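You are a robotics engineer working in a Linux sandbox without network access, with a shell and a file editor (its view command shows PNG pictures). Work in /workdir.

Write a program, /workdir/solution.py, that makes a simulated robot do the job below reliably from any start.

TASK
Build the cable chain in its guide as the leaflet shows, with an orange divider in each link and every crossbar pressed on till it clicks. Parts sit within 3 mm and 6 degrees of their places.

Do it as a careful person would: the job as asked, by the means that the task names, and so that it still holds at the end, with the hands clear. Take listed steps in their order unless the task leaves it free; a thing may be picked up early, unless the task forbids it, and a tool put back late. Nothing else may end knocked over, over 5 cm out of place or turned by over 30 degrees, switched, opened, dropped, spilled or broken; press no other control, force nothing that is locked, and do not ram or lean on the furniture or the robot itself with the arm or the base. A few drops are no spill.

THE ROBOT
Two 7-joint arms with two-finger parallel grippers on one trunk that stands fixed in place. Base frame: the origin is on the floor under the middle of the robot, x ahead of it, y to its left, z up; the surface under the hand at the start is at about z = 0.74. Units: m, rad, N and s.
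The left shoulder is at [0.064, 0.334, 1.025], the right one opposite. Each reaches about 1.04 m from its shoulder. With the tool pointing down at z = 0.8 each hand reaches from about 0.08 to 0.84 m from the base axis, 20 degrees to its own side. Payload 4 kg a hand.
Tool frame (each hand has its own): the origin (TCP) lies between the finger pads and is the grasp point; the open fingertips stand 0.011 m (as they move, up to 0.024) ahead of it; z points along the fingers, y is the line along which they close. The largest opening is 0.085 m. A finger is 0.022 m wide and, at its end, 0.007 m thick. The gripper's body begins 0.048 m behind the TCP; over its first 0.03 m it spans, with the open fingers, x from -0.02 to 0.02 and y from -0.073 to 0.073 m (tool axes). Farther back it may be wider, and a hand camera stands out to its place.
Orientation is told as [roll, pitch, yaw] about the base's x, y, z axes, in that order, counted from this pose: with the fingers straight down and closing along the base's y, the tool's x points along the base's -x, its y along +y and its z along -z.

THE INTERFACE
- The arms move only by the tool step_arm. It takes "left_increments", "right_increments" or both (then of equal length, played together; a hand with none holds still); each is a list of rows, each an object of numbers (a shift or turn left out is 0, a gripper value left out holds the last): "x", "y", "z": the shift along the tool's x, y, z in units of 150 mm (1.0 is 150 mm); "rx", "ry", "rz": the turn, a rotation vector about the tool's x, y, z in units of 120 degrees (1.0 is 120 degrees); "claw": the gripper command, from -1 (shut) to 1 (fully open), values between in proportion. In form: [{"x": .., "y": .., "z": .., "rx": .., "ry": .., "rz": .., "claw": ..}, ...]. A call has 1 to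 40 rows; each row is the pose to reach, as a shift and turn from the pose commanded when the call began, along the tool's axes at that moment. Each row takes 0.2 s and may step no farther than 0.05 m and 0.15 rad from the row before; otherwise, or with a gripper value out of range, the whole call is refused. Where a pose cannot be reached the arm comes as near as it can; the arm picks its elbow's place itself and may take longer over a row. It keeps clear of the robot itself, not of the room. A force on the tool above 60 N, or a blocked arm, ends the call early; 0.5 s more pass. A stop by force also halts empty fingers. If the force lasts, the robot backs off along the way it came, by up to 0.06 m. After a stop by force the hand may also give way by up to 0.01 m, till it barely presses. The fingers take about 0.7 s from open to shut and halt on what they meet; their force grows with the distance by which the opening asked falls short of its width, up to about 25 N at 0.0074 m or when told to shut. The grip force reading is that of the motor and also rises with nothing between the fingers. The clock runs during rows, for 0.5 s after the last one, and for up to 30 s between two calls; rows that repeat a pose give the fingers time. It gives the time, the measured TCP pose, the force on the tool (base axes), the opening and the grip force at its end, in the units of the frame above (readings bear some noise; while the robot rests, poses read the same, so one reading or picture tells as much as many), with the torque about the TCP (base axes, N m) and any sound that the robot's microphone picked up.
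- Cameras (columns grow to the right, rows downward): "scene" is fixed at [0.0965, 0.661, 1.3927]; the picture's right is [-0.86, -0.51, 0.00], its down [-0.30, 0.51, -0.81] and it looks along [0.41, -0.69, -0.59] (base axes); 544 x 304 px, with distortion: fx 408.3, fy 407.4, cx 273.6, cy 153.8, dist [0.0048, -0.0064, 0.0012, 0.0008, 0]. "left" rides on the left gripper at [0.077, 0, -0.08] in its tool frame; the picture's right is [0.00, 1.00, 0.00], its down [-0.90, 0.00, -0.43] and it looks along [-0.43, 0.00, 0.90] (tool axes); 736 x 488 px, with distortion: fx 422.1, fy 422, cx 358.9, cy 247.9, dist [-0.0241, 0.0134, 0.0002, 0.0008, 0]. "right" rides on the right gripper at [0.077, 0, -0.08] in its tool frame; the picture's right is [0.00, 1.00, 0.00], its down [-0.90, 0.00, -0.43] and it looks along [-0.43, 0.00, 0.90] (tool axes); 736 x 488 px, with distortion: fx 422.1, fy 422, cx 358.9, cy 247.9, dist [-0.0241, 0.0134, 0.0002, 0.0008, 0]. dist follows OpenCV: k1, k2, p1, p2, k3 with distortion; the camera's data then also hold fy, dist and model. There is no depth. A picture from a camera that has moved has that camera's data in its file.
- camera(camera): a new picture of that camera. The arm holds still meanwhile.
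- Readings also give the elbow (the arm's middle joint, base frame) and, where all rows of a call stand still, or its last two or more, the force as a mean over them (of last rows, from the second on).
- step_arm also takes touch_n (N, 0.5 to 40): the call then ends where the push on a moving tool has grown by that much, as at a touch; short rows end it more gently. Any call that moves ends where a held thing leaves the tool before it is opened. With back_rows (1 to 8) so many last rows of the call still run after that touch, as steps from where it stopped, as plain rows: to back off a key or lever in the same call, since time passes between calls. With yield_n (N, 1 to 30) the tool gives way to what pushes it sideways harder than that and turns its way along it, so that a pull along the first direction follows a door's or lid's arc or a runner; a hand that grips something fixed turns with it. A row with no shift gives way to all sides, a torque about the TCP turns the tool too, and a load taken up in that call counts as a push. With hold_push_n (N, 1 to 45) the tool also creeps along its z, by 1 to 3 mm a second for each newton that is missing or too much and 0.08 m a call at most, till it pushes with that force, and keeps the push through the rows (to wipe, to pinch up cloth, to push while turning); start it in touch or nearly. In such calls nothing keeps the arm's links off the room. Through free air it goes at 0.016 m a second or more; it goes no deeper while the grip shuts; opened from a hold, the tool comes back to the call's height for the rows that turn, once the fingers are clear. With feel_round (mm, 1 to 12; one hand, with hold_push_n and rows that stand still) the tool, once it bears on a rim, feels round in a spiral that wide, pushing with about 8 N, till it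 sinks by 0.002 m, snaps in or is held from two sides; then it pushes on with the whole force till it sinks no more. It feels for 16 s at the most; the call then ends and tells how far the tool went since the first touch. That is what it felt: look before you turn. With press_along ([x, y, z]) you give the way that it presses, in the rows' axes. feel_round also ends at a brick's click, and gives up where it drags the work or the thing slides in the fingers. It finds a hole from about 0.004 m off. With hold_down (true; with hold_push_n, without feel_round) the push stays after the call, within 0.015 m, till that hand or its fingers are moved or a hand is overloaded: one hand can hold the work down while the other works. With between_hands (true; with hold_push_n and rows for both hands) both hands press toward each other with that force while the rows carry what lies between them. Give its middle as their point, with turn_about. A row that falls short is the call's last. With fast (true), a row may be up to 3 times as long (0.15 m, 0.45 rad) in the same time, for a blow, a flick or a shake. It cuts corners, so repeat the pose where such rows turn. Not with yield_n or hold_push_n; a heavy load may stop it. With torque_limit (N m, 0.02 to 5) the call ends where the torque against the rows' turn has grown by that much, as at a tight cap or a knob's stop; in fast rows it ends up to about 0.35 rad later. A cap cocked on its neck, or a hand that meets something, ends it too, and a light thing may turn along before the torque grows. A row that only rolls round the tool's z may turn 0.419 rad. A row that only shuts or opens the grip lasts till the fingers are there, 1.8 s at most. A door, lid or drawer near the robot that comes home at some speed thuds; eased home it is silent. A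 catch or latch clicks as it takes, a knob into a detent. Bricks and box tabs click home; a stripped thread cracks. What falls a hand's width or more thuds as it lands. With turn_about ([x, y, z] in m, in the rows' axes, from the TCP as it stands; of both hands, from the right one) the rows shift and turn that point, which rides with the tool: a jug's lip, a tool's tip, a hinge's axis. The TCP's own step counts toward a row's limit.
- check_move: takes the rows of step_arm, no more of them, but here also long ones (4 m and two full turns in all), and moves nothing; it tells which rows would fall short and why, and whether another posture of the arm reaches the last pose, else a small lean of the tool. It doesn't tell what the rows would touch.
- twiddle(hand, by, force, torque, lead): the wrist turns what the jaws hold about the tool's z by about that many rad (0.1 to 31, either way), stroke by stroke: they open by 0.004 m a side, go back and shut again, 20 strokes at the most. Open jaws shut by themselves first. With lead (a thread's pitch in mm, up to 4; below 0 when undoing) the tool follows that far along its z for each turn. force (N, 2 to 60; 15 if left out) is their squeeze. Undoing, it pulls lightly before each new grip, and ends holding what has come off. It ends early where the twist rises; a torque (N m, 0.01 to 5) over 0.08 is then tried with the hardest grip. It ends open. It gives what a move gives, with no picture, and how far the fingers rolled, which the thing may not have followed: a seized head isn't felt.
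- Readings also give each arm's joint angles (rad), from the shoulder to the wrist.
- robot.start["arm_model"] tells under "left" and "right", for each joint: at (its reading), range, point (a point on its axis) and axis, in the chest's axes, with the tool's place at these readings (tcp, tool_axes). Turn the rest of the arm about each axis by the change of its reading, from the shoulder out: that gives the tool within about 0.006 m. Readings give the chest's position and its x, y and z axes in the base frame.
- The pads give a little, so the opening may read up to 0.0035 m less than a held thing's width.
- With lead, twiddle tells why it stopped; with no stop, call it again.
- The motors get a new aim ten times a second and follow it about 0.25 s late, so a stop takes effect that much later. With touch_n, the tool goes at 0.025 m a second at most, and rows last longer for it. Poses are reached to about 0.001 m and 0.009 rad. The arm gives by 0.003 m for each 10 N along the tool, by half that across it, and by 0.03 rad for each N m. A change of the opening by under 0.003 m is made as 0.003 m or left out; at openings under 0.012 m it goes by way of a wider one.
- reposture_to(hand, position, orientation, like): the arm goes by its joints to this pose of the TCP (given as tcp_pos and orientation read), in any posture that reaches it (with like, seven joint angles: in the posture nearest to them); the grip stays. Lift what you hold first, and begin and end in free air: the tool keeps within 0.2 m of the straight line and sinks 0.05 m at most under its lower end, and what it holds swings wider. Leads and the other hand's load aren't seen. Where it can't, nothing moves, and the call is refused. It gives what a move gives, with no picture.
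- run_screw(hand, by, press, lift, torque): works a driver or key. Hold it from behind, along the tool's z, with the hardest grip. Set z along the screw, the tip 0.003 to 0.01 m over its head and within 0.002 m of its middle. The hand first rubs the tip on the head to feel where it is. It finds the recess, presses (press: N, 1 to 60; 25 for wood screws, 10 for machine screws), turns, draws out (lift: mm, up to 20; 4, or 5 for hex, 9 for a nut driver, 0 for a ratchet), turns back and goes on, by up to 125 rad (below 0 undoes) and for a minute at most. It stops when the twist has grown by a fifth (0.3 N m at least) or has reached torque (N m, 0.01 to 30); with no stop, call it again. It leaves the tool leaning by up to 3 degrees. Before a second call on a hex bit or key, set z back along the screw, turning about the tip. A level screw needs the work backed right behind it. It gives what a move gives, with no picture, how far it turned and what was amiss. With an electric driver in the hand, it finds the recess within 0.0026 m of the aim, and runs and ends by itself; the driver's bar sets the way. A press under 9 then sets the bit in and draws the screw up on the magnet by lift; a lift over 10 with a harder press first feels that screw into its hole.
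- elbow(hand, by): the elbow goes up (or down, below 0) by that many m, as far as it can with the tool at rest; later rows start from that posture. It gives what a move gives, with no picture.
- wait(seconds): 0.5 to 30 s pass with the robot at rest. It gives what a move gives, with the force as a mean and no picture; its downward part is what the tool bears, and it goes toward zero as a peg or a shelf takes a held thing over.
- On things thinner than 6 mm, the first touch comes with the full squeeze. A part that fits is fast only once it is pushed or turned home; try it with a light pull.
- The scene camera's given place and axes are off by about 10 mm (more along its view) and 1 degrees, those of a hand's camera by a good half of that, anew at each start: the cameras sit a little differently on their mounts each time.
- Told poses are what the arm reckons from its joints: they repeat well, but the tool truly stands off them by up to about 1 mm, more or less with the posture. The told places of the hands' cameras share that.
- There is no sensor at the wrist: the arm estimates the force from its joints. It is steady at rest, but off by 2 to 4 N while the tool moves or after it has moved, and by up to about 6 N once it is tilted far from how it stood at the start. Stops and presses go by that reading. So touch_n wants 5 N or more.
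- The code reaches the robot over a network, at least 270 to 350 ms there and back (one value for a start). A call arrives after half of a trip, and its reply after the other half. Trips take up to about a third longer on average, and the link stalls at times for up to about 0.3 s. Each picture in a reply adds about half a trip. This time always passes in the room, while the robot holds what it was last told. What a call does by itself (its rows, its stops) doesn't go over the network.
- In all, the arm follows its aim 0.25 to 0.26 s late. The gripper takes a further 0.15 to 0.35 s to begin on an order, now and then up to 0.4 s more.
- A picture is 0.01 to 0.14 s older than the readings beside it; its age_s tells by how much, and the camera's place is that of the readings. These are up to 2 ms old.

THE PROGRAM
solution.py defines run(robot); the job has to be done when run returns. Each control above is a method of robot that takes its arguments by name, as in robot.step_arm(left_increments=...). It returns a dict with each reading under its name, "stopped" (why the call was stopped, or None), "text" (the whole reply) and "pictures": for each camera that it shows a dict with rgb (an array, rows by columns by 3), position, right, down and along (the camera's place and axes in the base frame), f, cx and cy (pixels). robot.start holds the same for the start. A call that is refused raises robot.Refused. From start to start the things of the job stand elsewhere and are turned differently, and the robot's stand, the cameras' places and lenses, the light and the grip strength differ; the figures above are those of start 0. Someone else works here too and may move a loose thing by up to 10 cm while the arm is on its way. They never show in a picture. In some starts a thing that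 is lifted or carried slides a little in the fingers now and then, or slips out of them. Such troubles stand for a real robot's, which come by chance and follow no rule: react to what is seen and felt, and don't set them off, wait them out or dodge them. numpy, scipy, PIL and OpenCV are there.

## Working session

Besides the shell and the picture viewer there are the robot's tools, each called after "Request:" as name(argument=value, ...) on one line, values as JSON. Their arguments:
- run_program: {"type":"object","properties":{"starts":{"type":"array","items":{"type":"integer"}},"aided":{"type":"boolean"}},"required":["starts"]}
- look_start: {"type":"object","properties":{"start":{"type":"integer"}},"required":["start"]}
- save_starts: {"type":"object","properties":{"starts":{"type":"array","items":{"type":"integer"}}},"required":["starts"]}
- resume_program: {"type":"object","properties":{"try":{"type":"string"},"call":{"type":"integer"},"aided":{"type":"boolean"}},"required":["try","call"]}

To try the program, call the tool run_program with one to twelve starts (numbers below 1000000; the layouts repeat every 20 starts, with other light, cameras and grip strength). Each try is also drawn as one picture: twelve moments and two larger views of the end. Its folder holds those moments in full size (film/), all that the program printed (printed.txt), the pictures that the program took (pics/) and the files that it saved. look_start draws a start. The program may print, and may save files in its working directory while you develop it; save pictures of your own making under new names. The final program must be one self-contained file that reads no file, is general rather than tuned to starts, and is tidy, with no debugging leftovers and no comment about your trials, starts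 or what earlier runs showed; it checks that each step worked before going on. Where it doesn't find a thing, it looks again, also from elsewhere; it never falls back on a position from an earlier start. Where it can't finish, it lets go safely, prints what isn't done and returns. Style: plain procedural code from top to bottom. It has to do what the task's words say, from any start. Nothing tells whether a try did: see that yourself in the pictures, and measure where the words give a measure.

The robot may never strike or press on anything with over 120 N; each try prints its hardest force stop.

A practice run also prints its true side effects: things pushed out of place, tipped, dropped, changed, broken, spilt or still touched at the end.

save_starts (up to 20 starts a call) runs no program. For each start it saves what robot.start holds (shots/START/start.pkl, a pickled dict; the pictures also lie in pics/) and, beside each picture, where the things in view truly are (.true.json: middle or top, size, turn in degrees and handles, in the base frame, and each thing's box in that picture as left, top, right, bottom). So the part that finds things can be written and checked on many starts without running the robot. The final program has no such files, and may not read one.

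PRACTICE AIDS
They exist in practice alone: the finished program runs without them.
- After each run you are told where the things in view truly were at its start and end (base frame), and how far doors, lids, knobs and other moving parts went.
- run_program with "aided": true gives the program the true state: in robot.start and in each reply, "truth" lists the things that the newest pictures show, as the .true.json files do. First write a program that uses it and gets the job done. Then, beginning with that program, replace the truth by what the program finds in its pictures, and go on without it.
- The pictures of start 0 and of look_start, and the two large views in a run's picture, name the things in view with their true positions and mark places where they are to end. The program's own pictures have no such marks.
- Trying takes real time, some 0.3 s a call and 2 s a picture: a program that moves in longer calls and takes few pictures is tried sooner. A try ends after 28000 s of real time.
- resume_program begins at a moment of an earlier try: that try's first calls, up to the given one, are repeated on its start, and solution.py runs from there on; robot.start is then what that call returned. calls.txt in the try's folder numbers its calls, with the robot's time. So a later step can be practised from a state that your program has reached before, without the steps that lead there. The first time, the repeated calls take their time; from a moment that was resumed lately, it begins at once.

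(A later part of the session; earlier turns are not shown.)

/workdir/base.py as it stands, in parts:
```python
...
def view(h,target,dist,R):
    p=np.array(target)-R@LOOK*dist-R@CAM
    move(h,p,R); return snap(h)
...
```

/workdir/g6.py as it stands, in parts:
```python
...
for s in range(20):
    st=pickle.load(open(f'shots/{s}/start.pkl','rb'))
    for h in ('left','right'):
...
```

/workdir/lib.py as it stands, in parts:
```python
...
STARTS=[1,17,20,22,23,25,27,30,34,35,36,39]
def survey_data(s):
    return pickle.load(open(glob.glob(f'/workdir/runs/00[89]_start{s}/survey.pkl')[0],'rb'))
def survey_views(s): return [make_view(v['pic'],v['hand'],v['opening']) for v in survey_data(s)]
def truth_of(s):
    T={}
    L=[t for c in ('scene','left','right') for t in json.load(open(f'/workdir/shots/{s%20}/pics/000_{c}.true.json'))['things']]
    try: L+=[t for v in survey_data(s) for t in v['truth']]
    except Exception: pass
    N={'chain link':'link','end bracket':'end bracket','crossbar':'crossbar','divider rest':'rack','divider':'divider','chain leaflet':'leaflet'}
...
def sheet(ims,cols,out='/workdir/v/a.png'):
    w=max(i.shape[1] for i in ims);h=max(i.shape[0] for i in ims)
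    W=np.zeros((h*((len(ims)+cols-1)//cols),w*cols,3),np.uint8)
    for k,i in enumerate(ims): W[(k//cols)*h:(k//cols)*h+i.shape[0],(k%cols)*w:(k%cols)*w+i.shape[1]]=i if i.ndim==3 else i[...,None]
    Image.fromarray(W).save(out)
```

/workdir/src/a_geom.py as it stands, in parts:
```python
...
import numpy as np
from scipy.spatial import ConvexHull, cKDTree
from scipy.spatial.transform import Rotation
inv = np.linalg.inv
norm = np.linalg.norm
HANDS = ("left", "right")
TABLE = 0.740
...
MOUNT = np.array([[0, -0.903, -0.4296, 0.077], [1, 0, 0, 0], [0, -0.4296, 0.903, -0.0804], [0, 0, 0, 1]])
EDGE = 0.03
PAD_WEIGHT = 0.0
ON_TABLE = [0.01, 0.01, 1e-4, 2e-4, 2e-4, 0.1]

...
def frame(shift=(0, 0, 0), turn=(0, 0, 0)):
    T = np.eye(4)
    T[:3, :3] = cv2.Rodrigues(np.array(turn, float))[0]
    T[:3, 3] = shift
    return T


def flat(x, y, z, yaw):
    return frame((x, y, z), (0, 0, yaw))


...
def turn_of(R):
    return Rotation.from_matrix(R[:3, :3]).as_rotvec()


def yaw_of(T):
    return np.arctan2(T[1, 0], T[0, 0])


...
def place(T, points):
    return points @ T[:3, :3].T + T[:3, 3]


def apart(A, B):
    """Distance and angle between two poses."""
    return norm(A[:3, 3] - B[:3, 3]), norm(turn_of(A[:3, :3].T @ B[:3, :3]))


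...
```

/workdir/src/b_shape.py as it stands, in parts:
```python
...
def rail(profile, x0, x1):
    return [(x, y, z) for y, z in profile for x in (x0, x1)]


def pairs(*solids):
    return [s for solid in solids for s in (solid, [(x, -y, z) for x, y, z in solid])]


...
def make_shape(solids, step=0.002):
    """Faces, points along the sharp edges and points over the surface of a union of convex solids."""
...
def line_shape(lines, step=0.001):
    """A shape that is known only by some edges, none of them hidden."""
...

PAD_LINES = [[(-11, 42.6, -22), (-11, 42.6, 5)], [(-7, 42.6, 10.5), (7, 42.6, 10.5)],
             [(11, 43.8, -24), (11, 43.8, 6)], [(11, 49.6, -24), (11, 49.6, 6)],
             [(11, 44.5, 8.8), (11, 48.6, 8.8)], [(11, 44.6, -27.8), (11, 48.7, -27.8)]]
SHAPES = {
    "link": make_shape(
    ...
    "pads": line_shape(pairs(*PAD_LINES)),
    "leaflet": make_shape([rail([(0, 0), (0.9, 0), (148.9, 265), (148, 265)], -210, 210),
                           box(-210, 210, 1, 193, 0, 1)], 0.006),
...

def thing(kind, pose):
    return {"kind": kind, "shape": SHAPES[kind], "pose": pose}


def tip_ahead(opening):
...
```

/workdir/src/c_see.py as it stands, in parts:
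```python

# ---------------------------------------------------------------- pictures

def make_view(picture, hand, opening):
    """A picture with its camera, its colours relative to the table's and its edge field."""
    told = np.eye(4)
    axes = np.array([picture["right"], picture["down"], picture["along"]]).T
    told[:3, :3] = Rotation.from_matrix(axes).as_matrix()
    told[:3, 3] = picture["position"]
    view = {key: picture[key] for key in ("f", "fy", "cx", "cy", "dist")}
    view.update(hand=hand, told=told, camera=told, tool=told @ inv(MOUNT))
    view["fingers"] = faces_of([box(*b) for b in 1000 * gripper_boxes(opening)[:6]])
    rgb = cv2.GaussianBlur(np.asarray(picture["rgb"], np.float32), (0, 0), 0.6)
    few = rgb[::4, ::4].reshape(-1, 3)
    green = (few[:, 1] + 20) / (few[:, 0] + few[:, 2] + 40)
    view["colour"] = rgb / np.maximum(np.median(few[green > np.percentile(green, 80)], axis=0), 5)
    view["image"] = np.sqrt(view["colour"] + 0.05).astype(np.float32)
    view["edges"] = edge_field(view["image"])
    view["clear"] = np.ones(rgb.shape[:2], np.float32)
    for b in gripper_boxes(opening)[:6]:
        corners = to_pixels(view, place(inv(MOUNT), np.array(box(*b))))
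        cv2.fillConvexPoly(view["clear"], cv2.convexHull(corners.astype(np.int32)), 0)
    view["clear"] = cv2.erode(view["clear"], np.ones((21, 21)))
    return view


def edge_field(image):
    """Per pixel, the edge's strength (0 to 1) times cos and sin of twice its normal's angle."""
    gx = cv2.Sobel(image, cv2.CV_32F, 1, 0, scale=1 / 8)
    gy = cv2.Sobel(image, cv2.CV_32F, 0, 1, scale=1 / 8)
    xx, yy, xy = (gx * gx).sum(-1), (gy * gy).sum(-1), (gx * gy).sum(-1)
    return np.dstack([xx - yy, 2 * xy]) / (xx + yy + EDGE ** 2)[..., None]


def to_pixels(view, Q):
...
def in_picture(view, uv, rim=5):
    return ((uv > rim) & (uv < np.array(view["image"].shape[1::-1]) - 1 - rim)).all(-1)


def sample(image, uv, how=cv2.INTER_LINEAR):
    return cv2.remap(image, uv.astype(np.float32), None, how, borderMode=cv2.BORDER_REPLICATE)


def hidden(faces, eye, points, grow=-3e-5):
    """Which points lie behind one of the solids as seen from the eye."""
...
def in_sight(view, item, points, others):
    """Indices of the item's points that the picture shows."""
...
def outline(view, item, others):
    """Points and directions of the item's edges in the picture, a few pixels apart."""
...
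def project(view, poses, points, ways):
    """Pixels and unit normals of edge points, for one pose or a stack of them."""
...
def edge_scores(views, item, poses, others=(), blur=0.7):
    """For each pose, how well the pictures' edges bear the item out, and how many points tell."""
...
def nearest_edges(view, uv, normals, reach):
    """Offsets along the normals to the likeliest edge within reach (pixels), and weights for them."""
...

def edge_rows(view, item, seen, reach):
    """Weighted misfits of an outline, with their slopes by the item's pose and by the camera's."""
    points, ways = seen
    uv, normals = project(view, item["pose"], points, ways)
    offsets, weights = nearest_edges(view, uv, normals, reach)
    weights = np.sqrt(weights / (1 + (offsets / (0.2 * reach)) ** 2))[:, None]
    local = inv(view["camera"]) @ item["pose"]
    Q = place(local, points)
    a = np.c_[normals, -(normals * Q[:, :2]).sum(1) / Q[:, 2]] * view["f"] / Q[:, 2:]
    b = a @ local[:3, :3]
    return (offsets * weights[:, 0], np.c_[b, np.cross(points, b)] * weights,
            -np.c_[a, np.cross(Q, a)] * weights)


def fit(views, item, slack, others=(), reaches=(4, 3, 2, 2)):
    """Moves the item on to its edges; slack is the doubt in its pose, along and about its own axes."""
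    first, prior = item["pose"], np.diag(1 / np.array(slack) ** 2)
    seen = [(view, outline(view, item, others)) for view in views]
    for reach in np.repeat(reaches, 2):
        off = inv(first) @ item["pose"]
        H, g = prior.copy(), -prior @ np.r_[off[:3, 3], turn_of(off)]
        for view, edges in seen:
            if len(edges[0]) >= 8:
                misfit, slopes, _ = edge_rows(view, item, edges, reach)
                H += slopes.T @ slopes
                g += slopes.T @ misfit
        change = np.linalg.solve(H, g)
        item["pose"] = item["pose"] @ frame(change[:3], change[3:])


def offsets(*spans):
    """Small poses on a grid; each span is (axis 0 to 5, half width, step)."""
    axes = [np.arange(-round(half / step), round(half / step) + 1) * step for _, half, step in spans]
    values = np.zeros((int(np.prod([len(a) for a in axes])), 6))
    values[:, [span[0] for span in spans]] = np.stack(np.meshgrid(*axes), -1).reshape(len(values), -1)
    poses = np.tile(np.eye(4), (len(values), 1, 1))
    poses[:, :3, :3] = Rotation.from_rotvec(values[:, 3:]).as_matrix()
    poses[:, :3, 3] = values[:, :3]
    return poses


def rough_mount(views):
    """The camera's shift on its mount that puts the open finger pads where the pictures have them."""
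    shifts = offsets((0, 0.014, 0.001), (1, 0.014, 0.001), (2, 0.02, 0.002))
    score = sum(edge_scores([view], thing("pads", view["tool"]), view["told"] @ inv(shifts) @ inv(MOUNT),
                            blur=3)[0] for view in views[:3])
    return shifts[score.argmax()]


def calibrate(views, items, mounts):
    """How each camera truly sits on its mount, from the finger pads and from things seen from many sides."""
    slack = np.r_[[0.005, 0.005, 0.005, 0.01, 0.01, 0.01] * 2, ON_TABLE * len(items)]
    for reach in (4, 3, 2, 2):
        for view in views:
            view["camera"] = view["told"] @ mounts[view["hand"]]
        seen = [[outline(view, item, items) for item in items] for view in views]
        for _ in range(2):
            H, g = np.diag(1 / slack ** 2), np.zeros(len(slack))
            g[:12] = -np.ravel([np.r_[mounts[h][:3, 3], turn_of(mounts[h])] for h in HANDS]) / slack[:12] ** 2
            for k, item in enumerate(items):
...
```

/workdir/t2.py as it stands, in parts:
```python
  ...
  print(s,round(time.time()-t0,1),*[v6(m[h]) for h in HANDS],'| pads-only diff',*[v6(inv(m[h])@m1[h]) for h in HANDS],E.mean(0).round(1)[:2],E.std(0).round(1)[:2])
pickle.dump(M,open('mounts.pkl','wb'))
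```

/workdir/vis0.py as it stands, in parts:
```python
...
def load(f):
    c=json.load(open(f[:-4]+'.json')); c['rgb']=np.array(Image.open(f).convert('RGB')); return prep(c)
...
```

View /workdir/v/a.png

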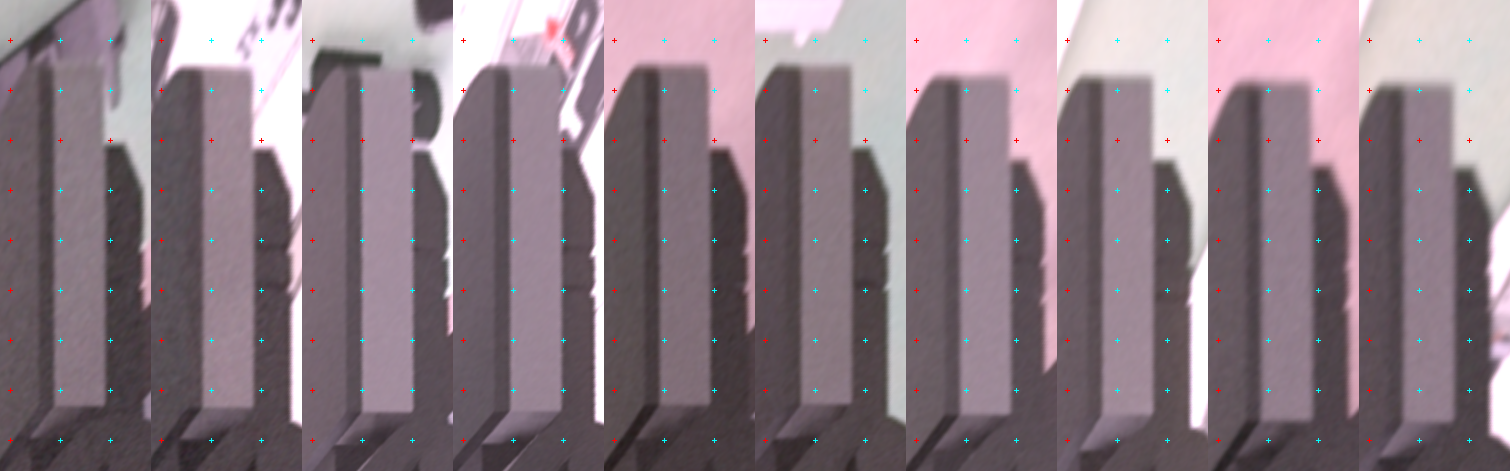

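```bash
cd /workdir; python3 - <<'EOF'
s=open('/workdir/src/c_see.py').read()
a=s.index('def rough_mount'); b=s.index('def calibrate')
s=s[:a]+'''def rough_mount(views):
    """The camera's shift on its mount that puts the open finger pads where the pictures have them."""
    mount = np.eye(4)
    for blur, half, step in ((5, 0.014, 0.002), (1.5, 0.002, 0.0004)):
        mounts = mount @ offsets((0, half, step), (1, half, step), (2, 2 * half, step))
        score = sum(edge_scores([view], thing("pads", view["tool"]), view["told"] @ inv(mounts) @ inv(MOUNT),
                                blur=blur)[0] for view in views)
        mount = mounts[score.argmax()]
    return mount


'''+s[b:]
s=s.replace("2 * reach)","reach + 1)")
s=s.replace("[0.005, 0.005, 0.005, 0.01, 0.01, 0.01] * 2","[0.005, 0.005, 0.01, 0.007, 0.007, 0.007] * 2")
open('/workdir/src/c_see.py','w').write(s)
EOF
cat > t3.py <<'EOF'
from lib import *
import lib
L=np.array([[(-11, 42.6, -22), (-11, 42.6, 5)], [(-7, 42.6, 10.3), (6, 42.6, 10.3)],
             [(11, 44.3, -25), (11, 44.3, 5)], [(11, 49.4, -25), (11, 49.4, 5)],
             [(11, 44.5, 7.1), (11, 48.6, 7.1)], [(11, 45, -27.4), (11, 48.7, -27.4)]],float)
def setpads(): SHAPES['pads']=line_shape(pairs(*[[tuple(p) for p in l] for l in L]))
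setpads(); lib.PAD_WEIGHT=1
sets=[survey_views(s) for s in STARTS]
sets=[V[:3]+V[-3:] for V in sets]
for s in range(20):
    if s in (1,17): continue
    st=pickle.load(open(f'shots/{s}/start.pkl','rb')); sets.append([make_view(st['pictures'][h],h,0.085) for h in HANDS])
M=[{h:rough_mount([v for v in V if v['hand']==h]) for h in HANDS} for V in sets]
v6=lambda m:np.r_[m[:3,3],turn_of(m)]*1000
for it in range(5):
    M=[calibrate(V,[],m) for V,m in zip(sets,M)]
    A=np.array([v6(m[h]) for m in M for h in HANDS]); print('mean',A.mean(0).round(2),'std',A.std(0).round(1))
    G=MOUNT@frame(A.mean(0)[:3]/1000,A.mean(0)[3:]/1000)@inv(MOUNT)
    rep=[]
    for j,l in enumerate(L):
        H=np.eye(6)*3;g=np.zeros(6);r=[]
        for V in sets:
          for v in V:
            for sg in (1,-1):
                t=np.linspace(0,1,12)[:,None]; P=(l[0]*(1-t)+l[1]*t)*[1,sg,1]/1000; W=np.tile((l[1]-l[0])*[1,sg,1]/norm(l[1]-l[0]),(12,1))
                uv=project(v,v['tool'],P,W)[0]; k=in_picture(v,uv)
                if k.sum()<3: continue
                m,sl,_=edge_rows(v,thing('pads',v['tool']),(P[k],W[k]),3); b=sl[:,:3]*[1,sg,1]/1000
                J=np.c_[b*(1-t[k]),b*t[k]]; H+=J.T@J*0.01; g+=J.T@m*0.01; r+=list(m)
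        L[j]+=np.linalg.solve(H,g).reshape(2,3); rep.append(np.std(r))
    print(np.round(rep,2))
    if it<4:
        G0=frame((0,0,G[2,3]*0+0))
        g6=np.r_[G[:3,3],turn_of(G)]*[1,0,1,0,1,0]; G=frame(g6[:3],g6[3:])
        L=place(inv(G),L/1000)*1000; M=[{h:inv(MOUNT)@inv(G)@MOUNT@m[h] for h in HANDS} for m in M]
    setpads()
print(L.round(2).tolist()); pickle.dump((L,M[:12]),open('pads.pkl','wb'))
M0=pickle.load(open('mounts.pkl','rb'))
for s,m in zip(STARTS,M): print(s,*[v6(inv(M0[s][h])@m[h]).round(1) for h in HANDS])
EOF
time python3 t3.py
```

```text
Traceback (most recent call last):
  File "/workdir/t3.py", line 1, in <module>
    from lib import *
  File "/workdir/lib.py", line 2, in <module>
    exec(''.join(open(f).read() for f in sorted(glob.glob('/workdir/src/[a-y]*.py'))))
    ~~~~^^^^^^^^^^^^^^^^^^^^^^^^^^^^^^^^^^^^^^^^^^^^^^^^^^^^^^^^^^^^^^^^^^^^^^^^^^^^^^
  File "<string>", line 365
    weights = np.sqrt(weights / (1 + (offsets / (0.reach + 1)) ** 2))[:, None]
                                                  ^
SyntaxError: invalid decimal literal

real	0m0.038s
user	0m0.029s
sys	0m0.008s
```

```bash
cd /workdir; sed -i 's/(0.reach + 1))/(0.3 * reach))/; s/def offsets(\*spans)/def pose_grid(*spans)/; s/mount @ offsets(/mount @ pose_grid(/' src/c_see.py; grep -n "reach + 1\|pose_grid" src/c_see.py; time python3 t3.py
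```

```text
118:    steps = np.arange(-reach - 1, reach + 1.01, 0.25)
161:def pose_grid(*spans):
176:        mounts = mount @ pose_grid((0, half, step), (1, half, step), (2, 2 * half, step))
199:                misfit, _, slopes = edge_rows(view, pads, outline(view, pads, ()), reach + 1)
mean [-0.44  1.78 -0.17  0.95 -0.11  0.28] std [3.4 3.2 7.9 5.  5.4 5.7]
[0.54 0.35 0.26 0.22 0.35 0.6 ]
mean [-0.43  0.06 -0.05  0.56 -0.18  0.3 ] std [3.4 3.2 7.8 5.3 5.6 5.8]
[0.18 0.19 0.15 0.19 0.34 0.17]
mean [-0.43  0.   -0.01 -0.01 -0.19  0.31] std [3.4 3.2 7.8 5.4 5.6 5.8]
[0.17 0.18 0.15 0.19 0.34 0.14]
mean [-0.43 -0.   -0.   -0.07 -0.2   0.31] std [3.4 3.2 7.8 5.4 5.6 5.8]
[0.17 0.18 0.14 0.19 0.34 0.14]
mean [-0.43 -0.   -0.   -0.07 -0.2   0.31] std [3.4 3.2 7.8 5.4 5.6 5.8]
[0.17 0.18 0.15 0.19 0.34 0.14]
[[[-9.47, 42.73, -21.13], [-9.48, 42.77, 5.87]], [[-5.57, 42.7, 11.14], [7.43, 42.69, 11.15]], [[12.48, 44.22, -24.1], [12.44, 44.27, 5.9]], [[12.47, 49.36, -24.1], [12.43, 49.39, 5.9]], [[12.27, 44.5, 8.14], [12.34, 48.6, 8.15]], [[12.66, 45.0, -26.46], [12.64, 48.7, -26.47]]]
1 [-0.1 -1.8 -0.4  0.3 -0.  -0.2] [ -0.1  -5.3   1.6 -23.9   1.8  -5.9]
17 [-0.1 -1.3 -0.4  1.3 -0.4  2.6] [-0.2 -2.2  0.6  0.4 -0.6  1.9]
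20 [-0.  -1.3 -0.4  1.9 -0.   1.5] [-0.5 -1.1  0.9  2.5  2.1 -1.9]
22 [  1.4  -4.7   1.7 -21.   -1.8  -1.3] [-2.8  1.1  1.5 -0.1  2.9  4.5]
23 [-0.   0.   0.4 10.7 -4.7  9.1] [ 1.6 -1.4  2.  -9.7 -5.7 -1.7]
25 [-0.1 -2.7  1.  -5.4 -0.4  1.9] [ 2.2  0.8  2.7 -3.7 -3.7 -3.1]
27 [-0.2 -2.4  0.1 -0.2 -0.7  1.2] [-0.5 -1.8  3.3 -5.5 -0.4  2.8]
30 [-1.4 -4.2 -0.7 -1.9  1.3  8.2] [ 0.1 -2.5 -0.7 -2.6  0.5 -1.7]
34 [-0.8 -1.5 -0.9  0.7  2.  -1.5] [-0.6 -1.9 -0.2  1.9  1.3 -0.2]
35 [-0.8 -0.9 -0.7  2.4  1.   1.9] [-0.1 -2.6 -1.   1.5  2.9  0.6]
36 [  1.6  -1.8   1.9 -12.6  -3.3   5.8] [-1.5 -1.7 -1.   3.3  6.5  0.4]
39 [ 1.3 -2.4  1.6 -3.  -4.6 -3.4] [-0.2 -2.2  0.3  2.5 -0.9  1.7]
real	0m44.504s
user	0m43.148s
sys	0m2.211s
```

```bash
cd /workdir; python3 - <<'EOF'
s=open('/workdir/src/b_shape.py').read()
a=s.index('PAD_LINES = '); b=s.index('SHAPES = {')
s=s[:a]+'''PAD_LINES = [[(-10.97, 42.73, -22), (-10.98, 42.77, 5)], [(-7, 42.7, 10.44), (6, 42.7, 10.45)],
             [(10.98, 44.22, -25), (10.94, 44.27, 5)], [(10.97, 49.36, -25), (10.93, 49.39, 5)],
             [(10.8, 44.5, 7.45), (10.8, 48.6, 7.45)], [(11.15, 45, -27.17), (11.15, 48.7, -27.17)]]
'''+s[b:]
open('/workdir/src/b_shape.py','w').write(s)
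EOF
cat > t2.py <<'EOF'
from lib import *
import lib
M={};D=[]
v6=lambda m:np.r_[m[:3,3],turn_of(m)].round(4)*1000
for s in STARTS:
  V=survey_views(s);T=truth_of(s)
  I=[t for t in T if t['kind'] in('link','end bracket','crossbar','rack')]; P0=[t['pose'] for t in I]
  t0=time.time(); m={h:rough_mount([v for v in V if v['hand']==h][:3]) for h in HANDS}
  lib.PAD_WEIGHT=1; m=calibrate(V,[],m); m1=m
  lib.PAD_WEIGHT=0.05; m=calibrate(V,I,m); m2=m
  lib.PAD_WEIGHT=0.0; m=calibrate(V,I,m);  M[s]=m2
  E=np.array([(t['pose']-p)[:3,3]*1000 for t,p in zip(I,P0)])
  D+=[[v6(inv(m[h])@m1[h]),v6(inv(m2[h])@m1[h])] for h in HANDS]
  print(s,round(time.time()-t0,1),*[v6(inv(m[h])@m1[h]) for h in HANDS],E.mean(0).round(1)[:2],E.std(0).round(1)[:2])
D=np.array(D);print(D.mean(0),D.std(0))
pickle.dump(M,open('mounts.pkl','wb'))
EOF
python3 t2.py
```

```text
1 4.6 [-0.1  0.4  0.1  1.9  0.9 -1.5] [-0.3  0.2  0.1  0.7  1.  -1.3] [-0.1 -0.6] [0.6 0.5]
17 4.7 [-0.2  0.4 -0.4  2.2  0.1  2.3] [-0.3 -0.6  0.6 -0.3 -0.5  2.1] [0.1 0.1] [0.5 0.3]
20 4.3 [-0.   0.5 -0.3  2.  -0.   1.6] [-0.4  0.6  0.9  2.3  1.8 -1.6] [ 0.2 -0.5] [0.5 0.7]
22 5.6 [-0.8  0.3 -1.8  0.3  2.6 -6. ] [-0.2 -0.3 -1.7 -1.8  0.4 -0.1] [-1.6  0. ] [0.5 0.6]
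23 4.9 [-0.5  0.3 -0.5  0.   1.3  0.9] [-0.3 -0.6 -0.  -1.4  0.4  0.1] [-0.5 -0.1] [0.4 0.3]
25 6.0 [-0.2 -0.1 -1.   0.3 -0.4  0.5] [-0.1  0.3 -0.3  0.8  0.7 -0.2] [ 0.2 -0.3] [0.6 0.2]
27 5.2 [ 0.3 -1.  -0.1 -0.6 -1.9  3.4] [-0.1 -0.4  3.6  0.6 -0.8  3.3] [ 0.6 -0.4] [1.4 0.5]
30 5.0 [-0.9  1.1 -1.   2.8  2.3 -1.1] [-0.2  0.5 -1.9  0.1  1.4 -2.2] [0.1 0.7] [0.6 0.7]
34 6.4 [-0.8  0.2 -0.9  1.   2.  -1.5] [-0.8 -0.3 -0.2  1.1  1.7  0.2] [-0.  -0.1] [0.3 0.4]
35 5.1 [-0.4  1.1 -1.5  2.7 -0.1  1.9] [-0.5 -0.2 -1.4 -1.7  0.9  0.5] [0.  0.6] [0.3 0.5]
36 4.3 [ 0.8  0.5 -1.9  0.5 -2.2  1. ] [ 0.9  0.4 -1.1  0.6 -3.6  4.5] [ 1.  -0.4] [1.8 0.7]
39 5.4 [-0.1  0.5 -0.7  1.5 -0.6  1.1] [-0.2 -0.6 -0.2  1.  -1.   2.1] [-0.1  0.4] [0.2 0.3]
[[-0.225  0.133 -0.483  0.692  0.267  0.417]
 [ 0.029  0.254 -0.433  0.967 -0.246  0.354]] [[0.427 0.527 1.142 1.253 1.463 2.172]
 [0.264 0.501 1.095 0.981 1.32  2.155]]
```

```bash
cd /workdir; python3 - <<'EOF'
s=open('/workdir/src/c_see.py').read()
a=s.index('def edge_rows'); 
s=s[:a]+'''def fit(views, item, slack, others=(), reaches=(4, 3, 2, 2)):
    """Moves the item on to its edges; slack is the doubt in its pose, along and about its own axes."""
    first, prior = item["pose"], np.diag(1 / np.array(slack) ** 2)
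    seen = [(view, *outline(view, item, others)) for view in views]
    for reach in np.repeat(reaches, 2):
        off = inv(first) @ item["pose"]
        H, g = prior.copy(), -prior @ np.r_[off[:3, 3], turn_of(off)]
        for view, points, ways in seen:
            if len(points) >= 8:
                uv, normals = project(view, item["pose"], points, ways)
                misfit, weights = nearest_edges(view, uv, normals, reach)
                weights = weights / (1 + (misfit / (0.3 * reach)) ** 2)
                local = inv(view["camera"]) @ item["pose"]
                Q = place(local, points)
                slopes = np.c_[normals, -(normals * Q[:, :2]).sum(1) / Q[:, 2]] * view["f"] / Q[:, 2:]
                slopes = np.c_[slopes @ local[:3, :3], np.cross(points, slopes @ local[:3, :3])]
                H += (slopes.T * weights) @ slopes
                g += (slopes.T * weights) @ misfit
        change = np.linalg.solve(H, g)
        item["pose"] = item["pose"] @ frame(change[:3], change[3:])


def pose_grid(*spans):
    """Small poses on a grid; each span is (axis 0 to 5, half width, step)."""
    axes = [np.arange(-round(half / step), round(half / step) + 1) * step for _, half, step in spans]
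    values = np.zeros((int(np.prod([len(a) for a in axes])), 6))
    values[:, [span[0] for span in spans]] = np.stack(np.meshgrid(*axes), -1).reshape(len(values), -1)
    poses = np.tile(np.eye(4), (len(values), 1, 1))
    poses[:, :3, :3] = Rotation.from_rotvec(values[:, 3:]).as_matrix()
    poses[:, :3, 3] = values[:, :3]
    return poses


def search(views, item, spans, blur, others=()):
    """Moves the item to the pose of a grid round it that the edges bear out best."""
    poses = item["pose"] @ pose_grid(*spans)
    item["pose"] = poses[edge_scores(views, item, poses, others, blur)[0].argmax()]


def support(views, item, others=()):
    """How well the pictures show the item where it is thought to be, from 0 to 1."""
    score, count = edge_scores(views, item, item["pose"][None], others)
    return score[0] * min(1.0, count / 30)


def true_mount(views):
    """Where the camera truly sits in the tool frame, told by the open finger pads in its pictures."""
    views = [dict(view, camera=MOUNT, tool=np.eye(4)) for view in views]
    pads = thing("pads", np.eye(4))
    search(views[:3], pads, [(0, 0.018, 0.002), (1, 0.014, 0.002), (2, 0.028, 0.002)], 5)
    search(views[:3], pads, [(axis, 0.0024, 0.0004) for axis in range(3)], 1.5)
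    fit(views, pads, [0.01] * 6, reaches=(5, 4, 3, 3))
    return inv(pads["pose"]) @ MOUNT


# ---------------------------------------------------------------- finding things

def map_points(z):
    x, y = np.meshgrid(np.arange(*MAP_X, CELL), np.arange(*MAP_Y, CELL))
    return np.dstack([x, y, np.full_like(x, TABLE + z)])


def laid_out(view, z):
    """Pixels of the map's points at a height over the table, and which of them the picture shows."""
    uv = to_pixels(view, place(inv(view["camera"]), map_points(z)))
    return uv, in_picture(view, uv) & (sample(view["clear"], uv) > 0.99)


def edge_maps(views):
    """For each of some heights, the spectrum of the mean edge field of the pictures laid out on that plane."""
    maps = []
    for z in LAYERS:
        total, count = 0, 0.3
        for view in views:
            uv, shown = laid_out(view, z)
            fine = edge_field(sample(view["image"], cv2.resize(uv, None, fx=2, fy=2)))
            total = total + cv2.resize(fine, shown.shape[::-1], interpolation=cv2.INTER_AREA) * shown[..., None]
            count = count + shown
        maps.append(fft.fft2(((total[..., 0] + 1j * total[..., 1]) / count).astype(np.complex64)))
    return maps


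def guesses(maps, kind, yaws, count):
    """The poses on the table at which the kind's level edges match the maps best."""
    shape = SHAPES[kind]
    points, ways = shape["points"], shape["ways"]
    eyes = [np.array([np.cos(a), np.sin(a), 2.0]) for a in np.arange(8) * np.pi / 4 + 0.3]
    weights = np.mean([~hidden(shape["faces"], eye, points) for eye in eyes], axis=0) * (np.abs(ways[:, 2]) < 0.1)
    middle = (shape["low"] + shape["high"]) / 2 * [1, 1, 0]
    spots = (points - middle) @ [1, 1j, 0] / CELL
    normals = -(ways @ [1, 1j, 0]) ** 2 * weights
    best, best_yaw = np.zeros(maps[0].shape), np.zeros(maps[0].shape)
    for yaw in yaws:
        turned, spectrum = spots * np.exp(1j * yaw), 0
        for z, layer in zip(LAYERS, maps):
            near = np.abs(points[:, 2] - z) < 0.004
            if near.any():
                stamp = np.zeros(layer.shape, np.complex64)
                where = np.rint(turned.imag[near]).astype(int), np.rint(turned.real[near]).astype(int)
                np.add.at(stamp, where, normals[near] * np.exp(2j * yaw))
                spectrum = spectrum + layer * fft.fft2(stamp).conj()
        score = fft.ifft2(spectrum).real
        best_yaw[score > best] = yaw
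        best = np.maximum(best, score)
    peaks = np.argwhere(best == cv2.dilate(best, np.ones((5, 5))))
    peaks = peaks[np.argsort(-best[tuple(peaks.T)])[:count]]
    return [flat(MAP_X[0] + CELL * j, MAP_Y[0] + CELL * i, TABLE, best_yaw[i, j]) @ frame(-middle)
            for i, j in peaks]
'''
s=s.replace("def make_view(picture, hand, opening):","def make_view(picture, opening, mount):")
s=s.replace('''    view.update(hand=hand, told=told, camera=told, tool=told @ inv(MOUNT))
''','''    view.update(tool=told @ inv(MOUNT), camera=told @ inv(MOUNT) @ mount)
''').replace("place(inv(MOUNT), np.array(box(*b)))","place(inv(mount), np.array(box(*b)))").replace("np.ones((21, 21))","np.ones((11, 11))")
open('/workdir/src/c_see.py','w').write(s)
s=open('/workdir/src/a_geom.py').read()
s=s.replace("PAD_WEIGHT = 0.0\n","CELL = 0.0025\nMAP_X, MAP_Y = (0.2, 0.999), (-0.65, 0.469)\nLAYERS = (0.002, 0.013, 0.035)\n").replace("from scipy.spatial import","from scipy import fft\nfrom scipy.spatial import")
open('/workdir/src/a_geom.py','w').write(s)
s=open('/workdir/lib.py').read()
s=s.replace("def survey_views(s): return [make_view(v['pic'],v['hand'],v['opening']) for v in survey_data(s)]","""def survey_views(s):
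    import os
    D=survey_data(s); f=f'/workdir/v/mount{s}.pkl'
    if not os.path.exists(f): pickle.dump({h:true_mount([make_view(v['pic'],0.085,MOUNT) for v in D if v['hand']==h]) for h in HANDS},open(f,'wb'))
    m=pickle.load(open(f,'rb'))
    return [make_view(v['pic'],0.085,m[v['hand']]) for v in D]""")
open('/workdir/lib.py','w').write(s)
EOF
cat > t2.py <<'EOF'
from lib import *
for s in STARTS:
  t0=time.time();V=survey_views(s);T=truth_of(s);t1=time.time()
  maps=edge_maps(V);t2=time.time(); out=''
  for kind,yaws,n in (('link',np.arange(90)*np.pi/45,30),('end bracket',np.arange(90)*np.pi/45,12),('crossbar',np.arange(36)*np.pi/36,30),('rack',np.arange(90)*np.pi/90,6)):
    G=guesses(maps,kind,yaws,n); r=[]
    for t in T:
      if t['kind']==kind:
        k=[i for i,g in enumerate(G) if apart(g,t['pose'])[0]<0.006 and (apart(g,t['pose'])[1]<0.12 or kind in('crossbar','rack') and apart(g,t['pose'])[1]>3.02)]
        r.append(k[0] if k else -1)
    out+=f' {kind} {sorted(r)}'
  print(s,np.round([t1-t0,t2-t1,time.time()-t2],1),out)
  if s==22: sheet([(255*np.abs(fft.ifft2(m)).clip(0,1)).astype(np.uint8).T[::-1,::-1].T.T for m in maps],3)
EOF
python3 t2.py
```

```text
1 [3.  2.3 1.3]  link [0, 1, 2, 3, 4] end bracket [0] crossbar [0, 1, 2, 3, 4] rack [0]
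17 [3.6 2.1 1.3]  link [0, 1, 2, 3, 4] end bracket [0] crossbar [0, 1, 2, 3, 4] rack [0]
20 [3.4 2.2 1.4]  link [0, 1, 2, 3, 4] end bracket [0] crossbar [0, 1, 2, 3, 4] rack []
22 [3.2 1.8 1.2]  link [0, 1, 2, 3, 4] end bracket [0] crossbar [0, 1, 2, 3, 4] rack [1]
23 [3.3 1.9 1.3]  link [0, 1, 2, 3, 4] end bracket [0] crossbar [0, 1, 2, 3, 4] rack [0]
25 [3.  1.8 1.1]  link [0, 1, 2, 3, 4] end bracket [0] crossbar [0, 1, 2, 3, 4] rack [0]
27 [3.1 1.7 1.3]  link [0, 1, 2, 3, 4] end bracket [0] crossbar [0, 1, 2, 3, 4] rack []
30 [3.1 1.9 1.2]  link [0, 1, 2, 3, 4] end bracket [0] crossbar [0, 1, 2, 3, 4] rack []
34 [2.9 1.7 1.2]  link [0, 1, 2, 3, 4] end bracket [0] crossbar [0, 1, 2, 3, 4] rack [0]
35 [2.8 1.7 1.2]  link [0, 1, 2, 3, 4] end bracket [0] crossbar [0, 1, 2, 3, 4] rack []
36 [3.  1.6 1.1]  link [0, 1, 2, 3, 4] end bracket [0] crossbar [0, 1, 2, 3, 4] rack []
39 [2.9 1.6 1.2]  link [0, 1, 2, 3, 4] end bracket [0] crossbar [0, 1, 2, 3, 4] rack [-1]
```

View /workdir/v/a.png

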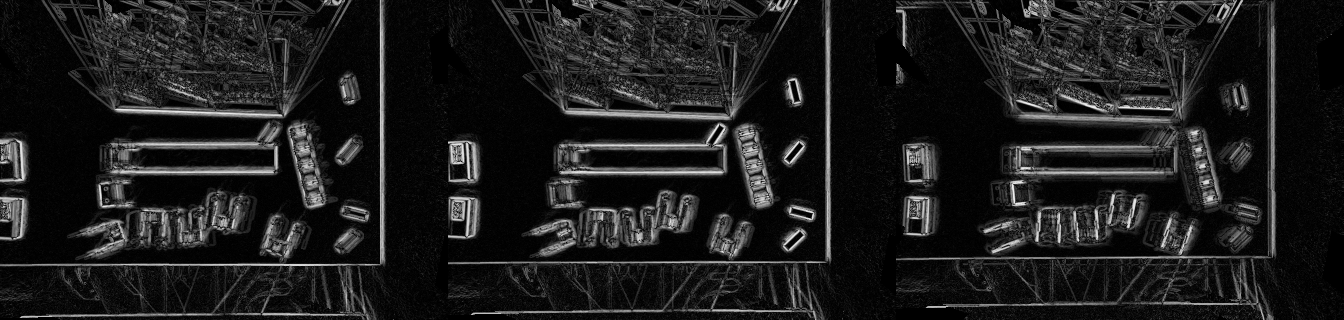

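```bash
cd /workdir; cat >> src/c_see.py <<'EOF'


def colours(views, item, others=()):
    """Colours, relative to the table's, of the item's surface as the pictures show it."""
    skin = item["shape"]["skin"]
    skin = skin[::len(skin) // 300 + 1]
    found = [np.ones((1, 3))]
    for view in views:
        points = skin[in_sight(view, item, skin, others)]
        if len(points):
            found.append(sample(view["colour"], to_pixels(view, place(inv(view["camera"]) @ item["pose"], points))[None])[0])
    return np.vstack(found)
EOF
cat > t2.py <<'EOF'
from lib import *
A={}
for s in STARTS:
  V=survey_views(s);T=truth_of(s);t2=time.time()
  maps=edge_maps(V); out=''
  for kind,yaws,n in (('guide',np.radians(np.r_[-120:-60:1,60:120:1]),6),('leaflet',np.radians(np.r_[-125:-55:1]),10),('link',np.arange(90)*np.pi/45,10),('end bracket',np.arange(90)*np.pi/45,5),('crossbar',np.arange(36)*np.pi/36,10),('rack',np.arange(120)*np.pi/120,8)):
    R=[]
    for g in guesses(maps,kind,yaws,n):
        it=thing(kind,g); fit(V,it,ON_TABLE,reaches=(4,3,2)); sup=support(V,it); c=np.median(colours(V,it),axis=0)
        ok=any(t['kind']==kind and apart(it['pose'],t['pose'])[0]<0.006 and (apart(it['pose'],t['pose'])[1]<0.12 or kind in('crossbar','rack') and apart(it['pose'],t['pose'])[1]>3.02) for t in T)
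        R.append([ok,sup,c[1],c[0]/c[1],c[2]/c[1],*it['pose'][:2,3],np.degrees(yaw_of(it['pose']))])
    R=np.array(R)
    if kind in('guide','leaflet','rack'):
        o=np.argsort(-R[:,1]); out+=f' {kind[0]} {o[0]} {R[o[0],1:].round(2).tolist()} {R[o[1],1]:.2f}'
    else: A.setdefault(kind,[]).append(R)
  print(s,round(time.time()-t2),out)
for k,R in A.items():
    R=np.vstack(R)
    for ok in (1,0): print(k,ok,(R[:,0]==ok).sum(),R[R[:,0]==ok,1:5].min(0),R[R[:,0]==ok,1:5].max(0))
EOF
python3 t2.py
```

```text
1 7  g 0 [0.61, 1.43, 1.11, 1.16, 0.7, 0.04, -90.05] 0.51 l 1 [0.78, 1.46, 1.19, 1.17, 0.81, -0.24, -96.04] 0.42 r 0 [0.56, 0.77, 1.58, 0.84, 0.59, -0.39, 91.96] 0.44
17 7  g 0 [0.65, 1.43, 1.28, 1.15, 0.7, 0.14, -89.95] 0.53 l 1 [0.86, 1.54, 1.23, 1.16, 0.85, 0.07, -95.39] 0.61 r 0 [0.48, 0.81, 1.6, 0.85, 0.64, -0.29, 91.9] 0.39
20 8  g 0 [0.65, 1.47, 1.26, 1.15, 0.5, 0.14, -89.9] 0.54 l 1 [0.82, 1.52, 1.22, 1.15, 0.6, -0.03, -89.47] 0.55 r 0 [0.59, 0.82, 1.61, 0.85, 0.44, -0.28, 91.8] 0.48
22 8  g 0 [0.62, 1.47, 1.27, 1.16, 0.6, 0.14, -89.95] 0.51 l 1 [0.81, 1.48, 1.25, 1.17, 0.72, -0.03, -92.21] 0.56 r 1 [0.56, 0.8, 1.64, 0.85, 0.58, -0.3, 103.31] 0.47
23 8  g 0 [0.68, 1.46, 1.29, 1.16, 0.5, 0.14, -89.87] 0.57 l 0 [0.87, 1.6, 1.25, 1.15, 0.64, -0.07, -90.45] 0.33 r 0 [0.59, 0.77, 1.66, 0.82, 0.48, -0.3, 78.66] 0.47
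25 8  g 0 [0.65, 1.5, 1.27, 1.15, 0.65, 0.14, -90.06] 0.53 l 0 [0.83, 1.5, 1.25, 1.16, 0.81, -0.04, -98.09] 0.56 r 0 [0.59, 0.85, 1.6, 0.85, 0.6, -0.27, 92.81] 0.49
27 8  g 0 [0.61, 1.37, 1.25, 1.15, 0.65, 0.04, -89.93] 0.51 l 8 [0.86, 1.42, 1.23, 1.15, 0.8, -0.17, -94.24] 0.29 r 0 [0.52, 0.78, 1.58, 0.84, 0.52, -0.38, 87.93] 0.41
30 7  g 0 [0.61, 1.47, 1.21, 1.17, 0.55, 0.09, -89.95] 0.51 l 0 [0.72, 1.61, 1.18, 1.17, 0.68, -0.03, -85.8] 0.26 r 0 [0.5, 0.8, 1.59, 0.84, 0.5, -0.35, 84.11] 0.45
34 7  g 0 [0.62, 1.41, 1.22, 1.17, 0.7, 0.14, -90.0] 0.48 l 1 [0.84, 1.49, 1.2, 1.18, 0.86, 0.01, -103.76] 0.30 r 0 [0.55, 0.82, 1.58, 0.85, 0.6, -0.29, 104.78] 0.44
35 7  g 0 [0.65, 1.45, 1.26, 1.15, 0.6, 0.14, -90.12] 0.52 l 8 [0.72, 1.42, 1.25, 1.15, 0.77, -0.02, -86.62] 0.18 r 0 [0.57, 0.84, 1.61, 0.85, 0.54, -0.32, 89.16] 0.46
36 7  g 0 [0.6, 1.52, 1.22, 1.17, 0.5, 0.09, -89.82] 0.49 l 0 [0.77, 1.53, 1.2, 1.17, 0.63, -0.06, -90.44] 0.39 r 0 [0.57, 0.81, 1.55, 0.85, 0.45, -0.36, 93.27] 0.46
39 8  g 0 [0.66, 1.47, 1.27, 1.16, 0.7, 0.14, -90.09] 0.52 l 3 [0.81, 1.48, 1.25, 1.17, 0.85, 0.04, -83.09] 0.48 r 0 [0.47, 0.8, 1.64, 0.85, 0.64, -0.32, 92.87] 0.40
link 1 60 [0.435 0.262 1.136 1.061] [0.634 0.518 1.293 1.221]
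link 0 60 [0.121 0.316 0.966 0.876] [0.303 1.544 1.561 1.177]
end bracket 1 12 [0.487 0.637 0.977 0.998] [0.672 0.863 1.193 1.149]
end bracket 0 48 [0.15  0.37  1.013 0.85 ] [0.402 1.509 1.587 1.206]
crossbar 1 60 [0.64  0.942 1.129 1.242] [0.834 1.473 1.232 1.329]
crossbar 0 60 [0.195 0.3   1.007 0.707] [0.512 1.566 1.584 1.18 ]
```

```bash
cd /workdir; python3 - <<'EOF'
s=open('/workdir/src/b_shape.py').read()
a=s.index('    "leaflet":'); b=s.index('}\n\n\ndef thing')
s=s[:a]+'''    "leaflet": make_shape([rail([(0, 0), (0.9, 0), (148.9, 265), (148, 265)], -210, 210)], 0.006),
'''+s[b:]
s=s.replace('''"pose": pose}''','''"pose": pose, "built": False}''')
open('/workdir/src/b_shape.py','w').write(s)
s=open('/workdir/src/a_geom.py').read()
s=s.replace("(0.002, 0.013, 0.035)","(0.002, 0.013, 0.035, 0.265)").replace("(0.2, 0.999)","(0.2, 1.099)")
open('/workdir/src/a_geom.py','w').write(s)
s=open('/workdir/src/c_see.py').read()
a=s.index('def colours')
s=s[:a]+'''def looks_right(views, item, others=()):
    """Whether the item's surface has the colour of its kind in the pictures."""
    skin = item["shape"]["skin"][::len(item["shape"]["skin"]) // 300 + 1]
    found = [np.ones((1, 3))]
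    for view in views:
        points = place(inv(view["camera"]) @ item["pose"], skin[in_sight(view, item, skin, others)])
        if len(points):
            found.append(sample(view["colour"], to_pixels(view, points)[None])[0])
    red, green, blue = np.median(np.vstack(found), axis=0)
    return {"link": green < 0.75 and red < 1.5 * green, "crossbar": green > 0.6 and blue > 1.19 * green,
            "end bracket": red < 1.4 * green, "rack": red > 1.35 * green, "divider": red > 1.6 * green,
            "guide": green > 1, "leaflet": green > 1}[item["kind"]]


def overlap(one, other):
    """Whether two things would take up the same room."""
    if apart(one["pose"], other["pose"])[0] > one["shape"]["radius"] + other["shape"]["radius"]:
        return False
    for a, b in ((one, other), (other, one)):
        local = place(inv(b["pose"]) @ a["pose"], a["shape"]["skin"])
        if ((local > b["shape"]["low"] + 0.002) & (local < b["shape"]["high"] - 0.002)).all(1).mean() > 0.15:
            return True
    return False


def find(views, maps, kind, count, known):
    """Up to so many things of a kind that stand on the table, clear of the known ones."""
    first, last, step, least = FINDING[kind]
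    rated = []
    for pose in guesses(maps, kind, np.radians(np.arange(first, last, step)), 2 * count + 8):
        item = thing(kind, pose)
        if not any(overlap(item, other) for other in known if other["kind"] != "leaflet"):
            fit(views, item, ON_TABLE, known, reaches=(4, 3, 2))
            if looks_right(views, item, known):
                rated.append((support(views, item, known), item))
    found = []
    for score, item in sorted(rated, key=lambda pair: -pair[0]):
        if score > least and len(found) < count and not any(overlap(item, other) for other in found):
            found.append(item)
    return found


def table_bounds(views):
    """The table's near edge (x) and the wall that ends it on the right (y), from where its green ends."""
    green, count = 0, 0
    for view in views:
        uv, shown = laid_out(view, 0)
        colour = sample(cv2.blur(view["colour"], (3, 3)), uv)
        green = green + shown * (colour[..., 0] + colour[..., 2] < 2.22 * colour[..., 1])
        count = count + shown
    table = green > 0.5 * count
    x, y = np.arange(*MAP_X, CELL), np.arange(*MAP_Y, CELL)
    near = x[np.argmax(table[np.abs(y) < 0.35].mean(0) > 0.5)]
    rows = table[:, (x > near) & (x < near + 0.3)].mean(1) > 0.5
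    return near, y[np.argmax(rows)]
'''
s=s.replace('''def map_points''','''# kind: yaws to try (from, to, step, in degrees) and the least support that counts
FINDING = {"guide": (-135, -45, 1, 0.4), "leaflet": (-135, -45, 1, 0.45), "rack": (0, 180, 1.5, 0.33),
           "link": (0, 360, 4, 0.34), "end bracket": (0, 360, 4, 0.38), "crossbar": (0, 180, 5, 0.48)}


def map_points''')
open('/workdir/src/c_see.py','w').write(s)
EOF
cat > t2.py <<'EOF'
from lib import *
W={}
for s in STARTS:
  V=survey_views(s);T=truth_of(s);t2=time.time()
  maps=edge_maps(V); K=[]
  for kind,n in (('guide',1),('leaflet',1),('rack',1),('link',5),('end bracket',1),('crossbar',5)): K+=find(V,maps,kind,n,K)
  b=table_bounds(V)
  e=[min(apart(t['pose'],k['pose'])[0] for k in K if k['kind']==t['kind']) for t in T if t['kind']!='divider']
  print(s,round(time.time()-t2),len(K),'err',np.round(1000*max(e),1),np.round(b,3),'min part y',min(t['pose'][1,3] for t in T),'leaflet',K[1]['pose'][:2,3],round(support(V,K[1]),2))
  W[s]=([(k['kind'],k['pose']) for k in K],b)
pickle.dump(W,open('worlds.pkl','wb'))
EOF
python3 t2.py
```

```text
Traceback (most recent call last):
  File "/workdir/t2.py", line 8, in <module>
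    e=[min(apart(t['pose'],k['pose'])[0] for k in K if k['kind']==t['kind']) for t in T if t['kind']!='divider']
       ~~~^^^^^^^^^^^^^^^^^^^^^^^^^^^^^^^^^^^^^^^^^^^^^^^^^^^^^^^^^^^^^^^^^^
ValueError: min() iterable argument is empty
```

```bash
cd /workdir; cat > t3.py <<'EOF'
from lib import *
for s in (1,27):
  V=survey_views(s);maps=edge_maps(V);K=find(V,maps,'guide',1,[]);print(len(K))
  for g in guesses(maps,'leaflet',np.radians(np.r_[-135:-45:1]),6):
    it=thing('leaflet',g); fit(V,it,ON_TABLE,reaches=(4,3,2)); print(g[:2,3],np.degrees(yaw_of(g)).round(),support(V,it).round(2),looks_right(V,it),len(it['shape']['skin']))
EOF
python3 t3.py
```

```text
1
[ 0.438 -0.153] -90.0 0.25 True 2070
[ 0.438 -0.213] -90.0 0.25 False 2070
[ 0.438 -0.177] -90.0 0.25 False 2070
[ 0.438 -0.195] -90.0 0.26 False 2070
[ 0.438 -0.17 ] -90.0 0.24 True 2070
[0.438 0.035] -90.0 0.24 False 2070
1
[ 0.803 -0.152] -94.0 0.55 True 2070
[ 0.803 -0.16 ] -94.0 0.64 True 2070
[ 0.801 -0.18 ] -94.0 0.72 True 2070
[ 0.806 -0.122] -94.0 0.43 True 2070
[ 0.808 -0.092] -94.0 0.39 True 2070
[ 0.811 -0.062] -94.0 0.4 True 2070
```

```bash
cd /workdir; python3 - <<'EOF'
s=open('/workdir/src/c_see.py').read()
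s=s.replace("def guesses(maps, kind, yaws, count):\n    \"\"\"The poses on the table at which","def guesses(maps, kind, yaws, count, nearest):\n    \"\"\"The poses on the table, beyond x = nearest, at which")
s=s.replace("    peaks = np.argwhere(","    best[:, np.arange(*MAP_X, CELL) < nearest] = 0\n    peaks = np.argwhere(")
s=s.replace("def find(views, maps, kind, count, known):","def find(views, maps, kind, count, known, nearest):").replace("2 * count + 8):","2 * count + 8, nearest):")
open('/workdir/src/c_see.py','w').write(s)
s=open('/workdir/t2.py').read()
s=s.replace("K=[]\n","K=[];b=table_bounds(V)\n").replace("find(V,maps,kind,n,K)","find(V,maps,kind,n,K,K[0]['pose'][0,3]+0.1 if kind=='leaflet' else b[0])").replace("  b=table_bounds(V)\n","")
open('/workdir/t2.py','w').write(s)
EOF
python3 t2.py
```

```text
1 9 14 err 600.9 [ 0.44  -0.585] min part y -0.529 leaflet [ 0.809 -0.232] 0.66
17 9 14 err 475.0 [ 0.44  -0.485] min part y -0.412 leaflet [0.849 0.067] 0.9
20 10 14 err 1.8 [ 0.24  -0.488] min part y -0.397 leaflet [ 0.6   -0.026] 0.83
22 10 14 err 2.4 [ 0.338 -0.485] min part y -0.416 leaflet [ 0.718 -0.029] 0.81
23 10 14 err 1.2 [ 0.238 -0.485] min part y -0.407 leaflet [ 0.637 -0.07 ] 0.87
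25 10 14 err 1.2 [ 0.39  -0.485] min part y -0.399 leaflet [ 0.811 -0.03 ] 0.68
27 10 14 err 2.7 [ 0.39  -0.583] min part y -0.501 leaflet [ 0.803 -0.181] 0.72
30 10 13 err 1.3 [ 0.29  -0.535] min part y -0.483 leaflet [ 0.502 -0.35 ] 0.5
34 10 14 err 1.8 [ 0.44  -0.485] min part y -0.441 leaflet [0.859 0.014] 0.87
35 11 14 err 1.3 [ 0.34  -0.485] min part y -0.42 leaflet [ 0.779 -0.016] 0.54
36 10 14 err 2.2 [ 0.238 -0.535] min part y -0.477 leaflet [ 0.626 -0.057] 0.79
39 11 14 err 6.2 [ 0.44  -0.485] min part y -0.437 leaflet [0.849 0.038] 0.69
```

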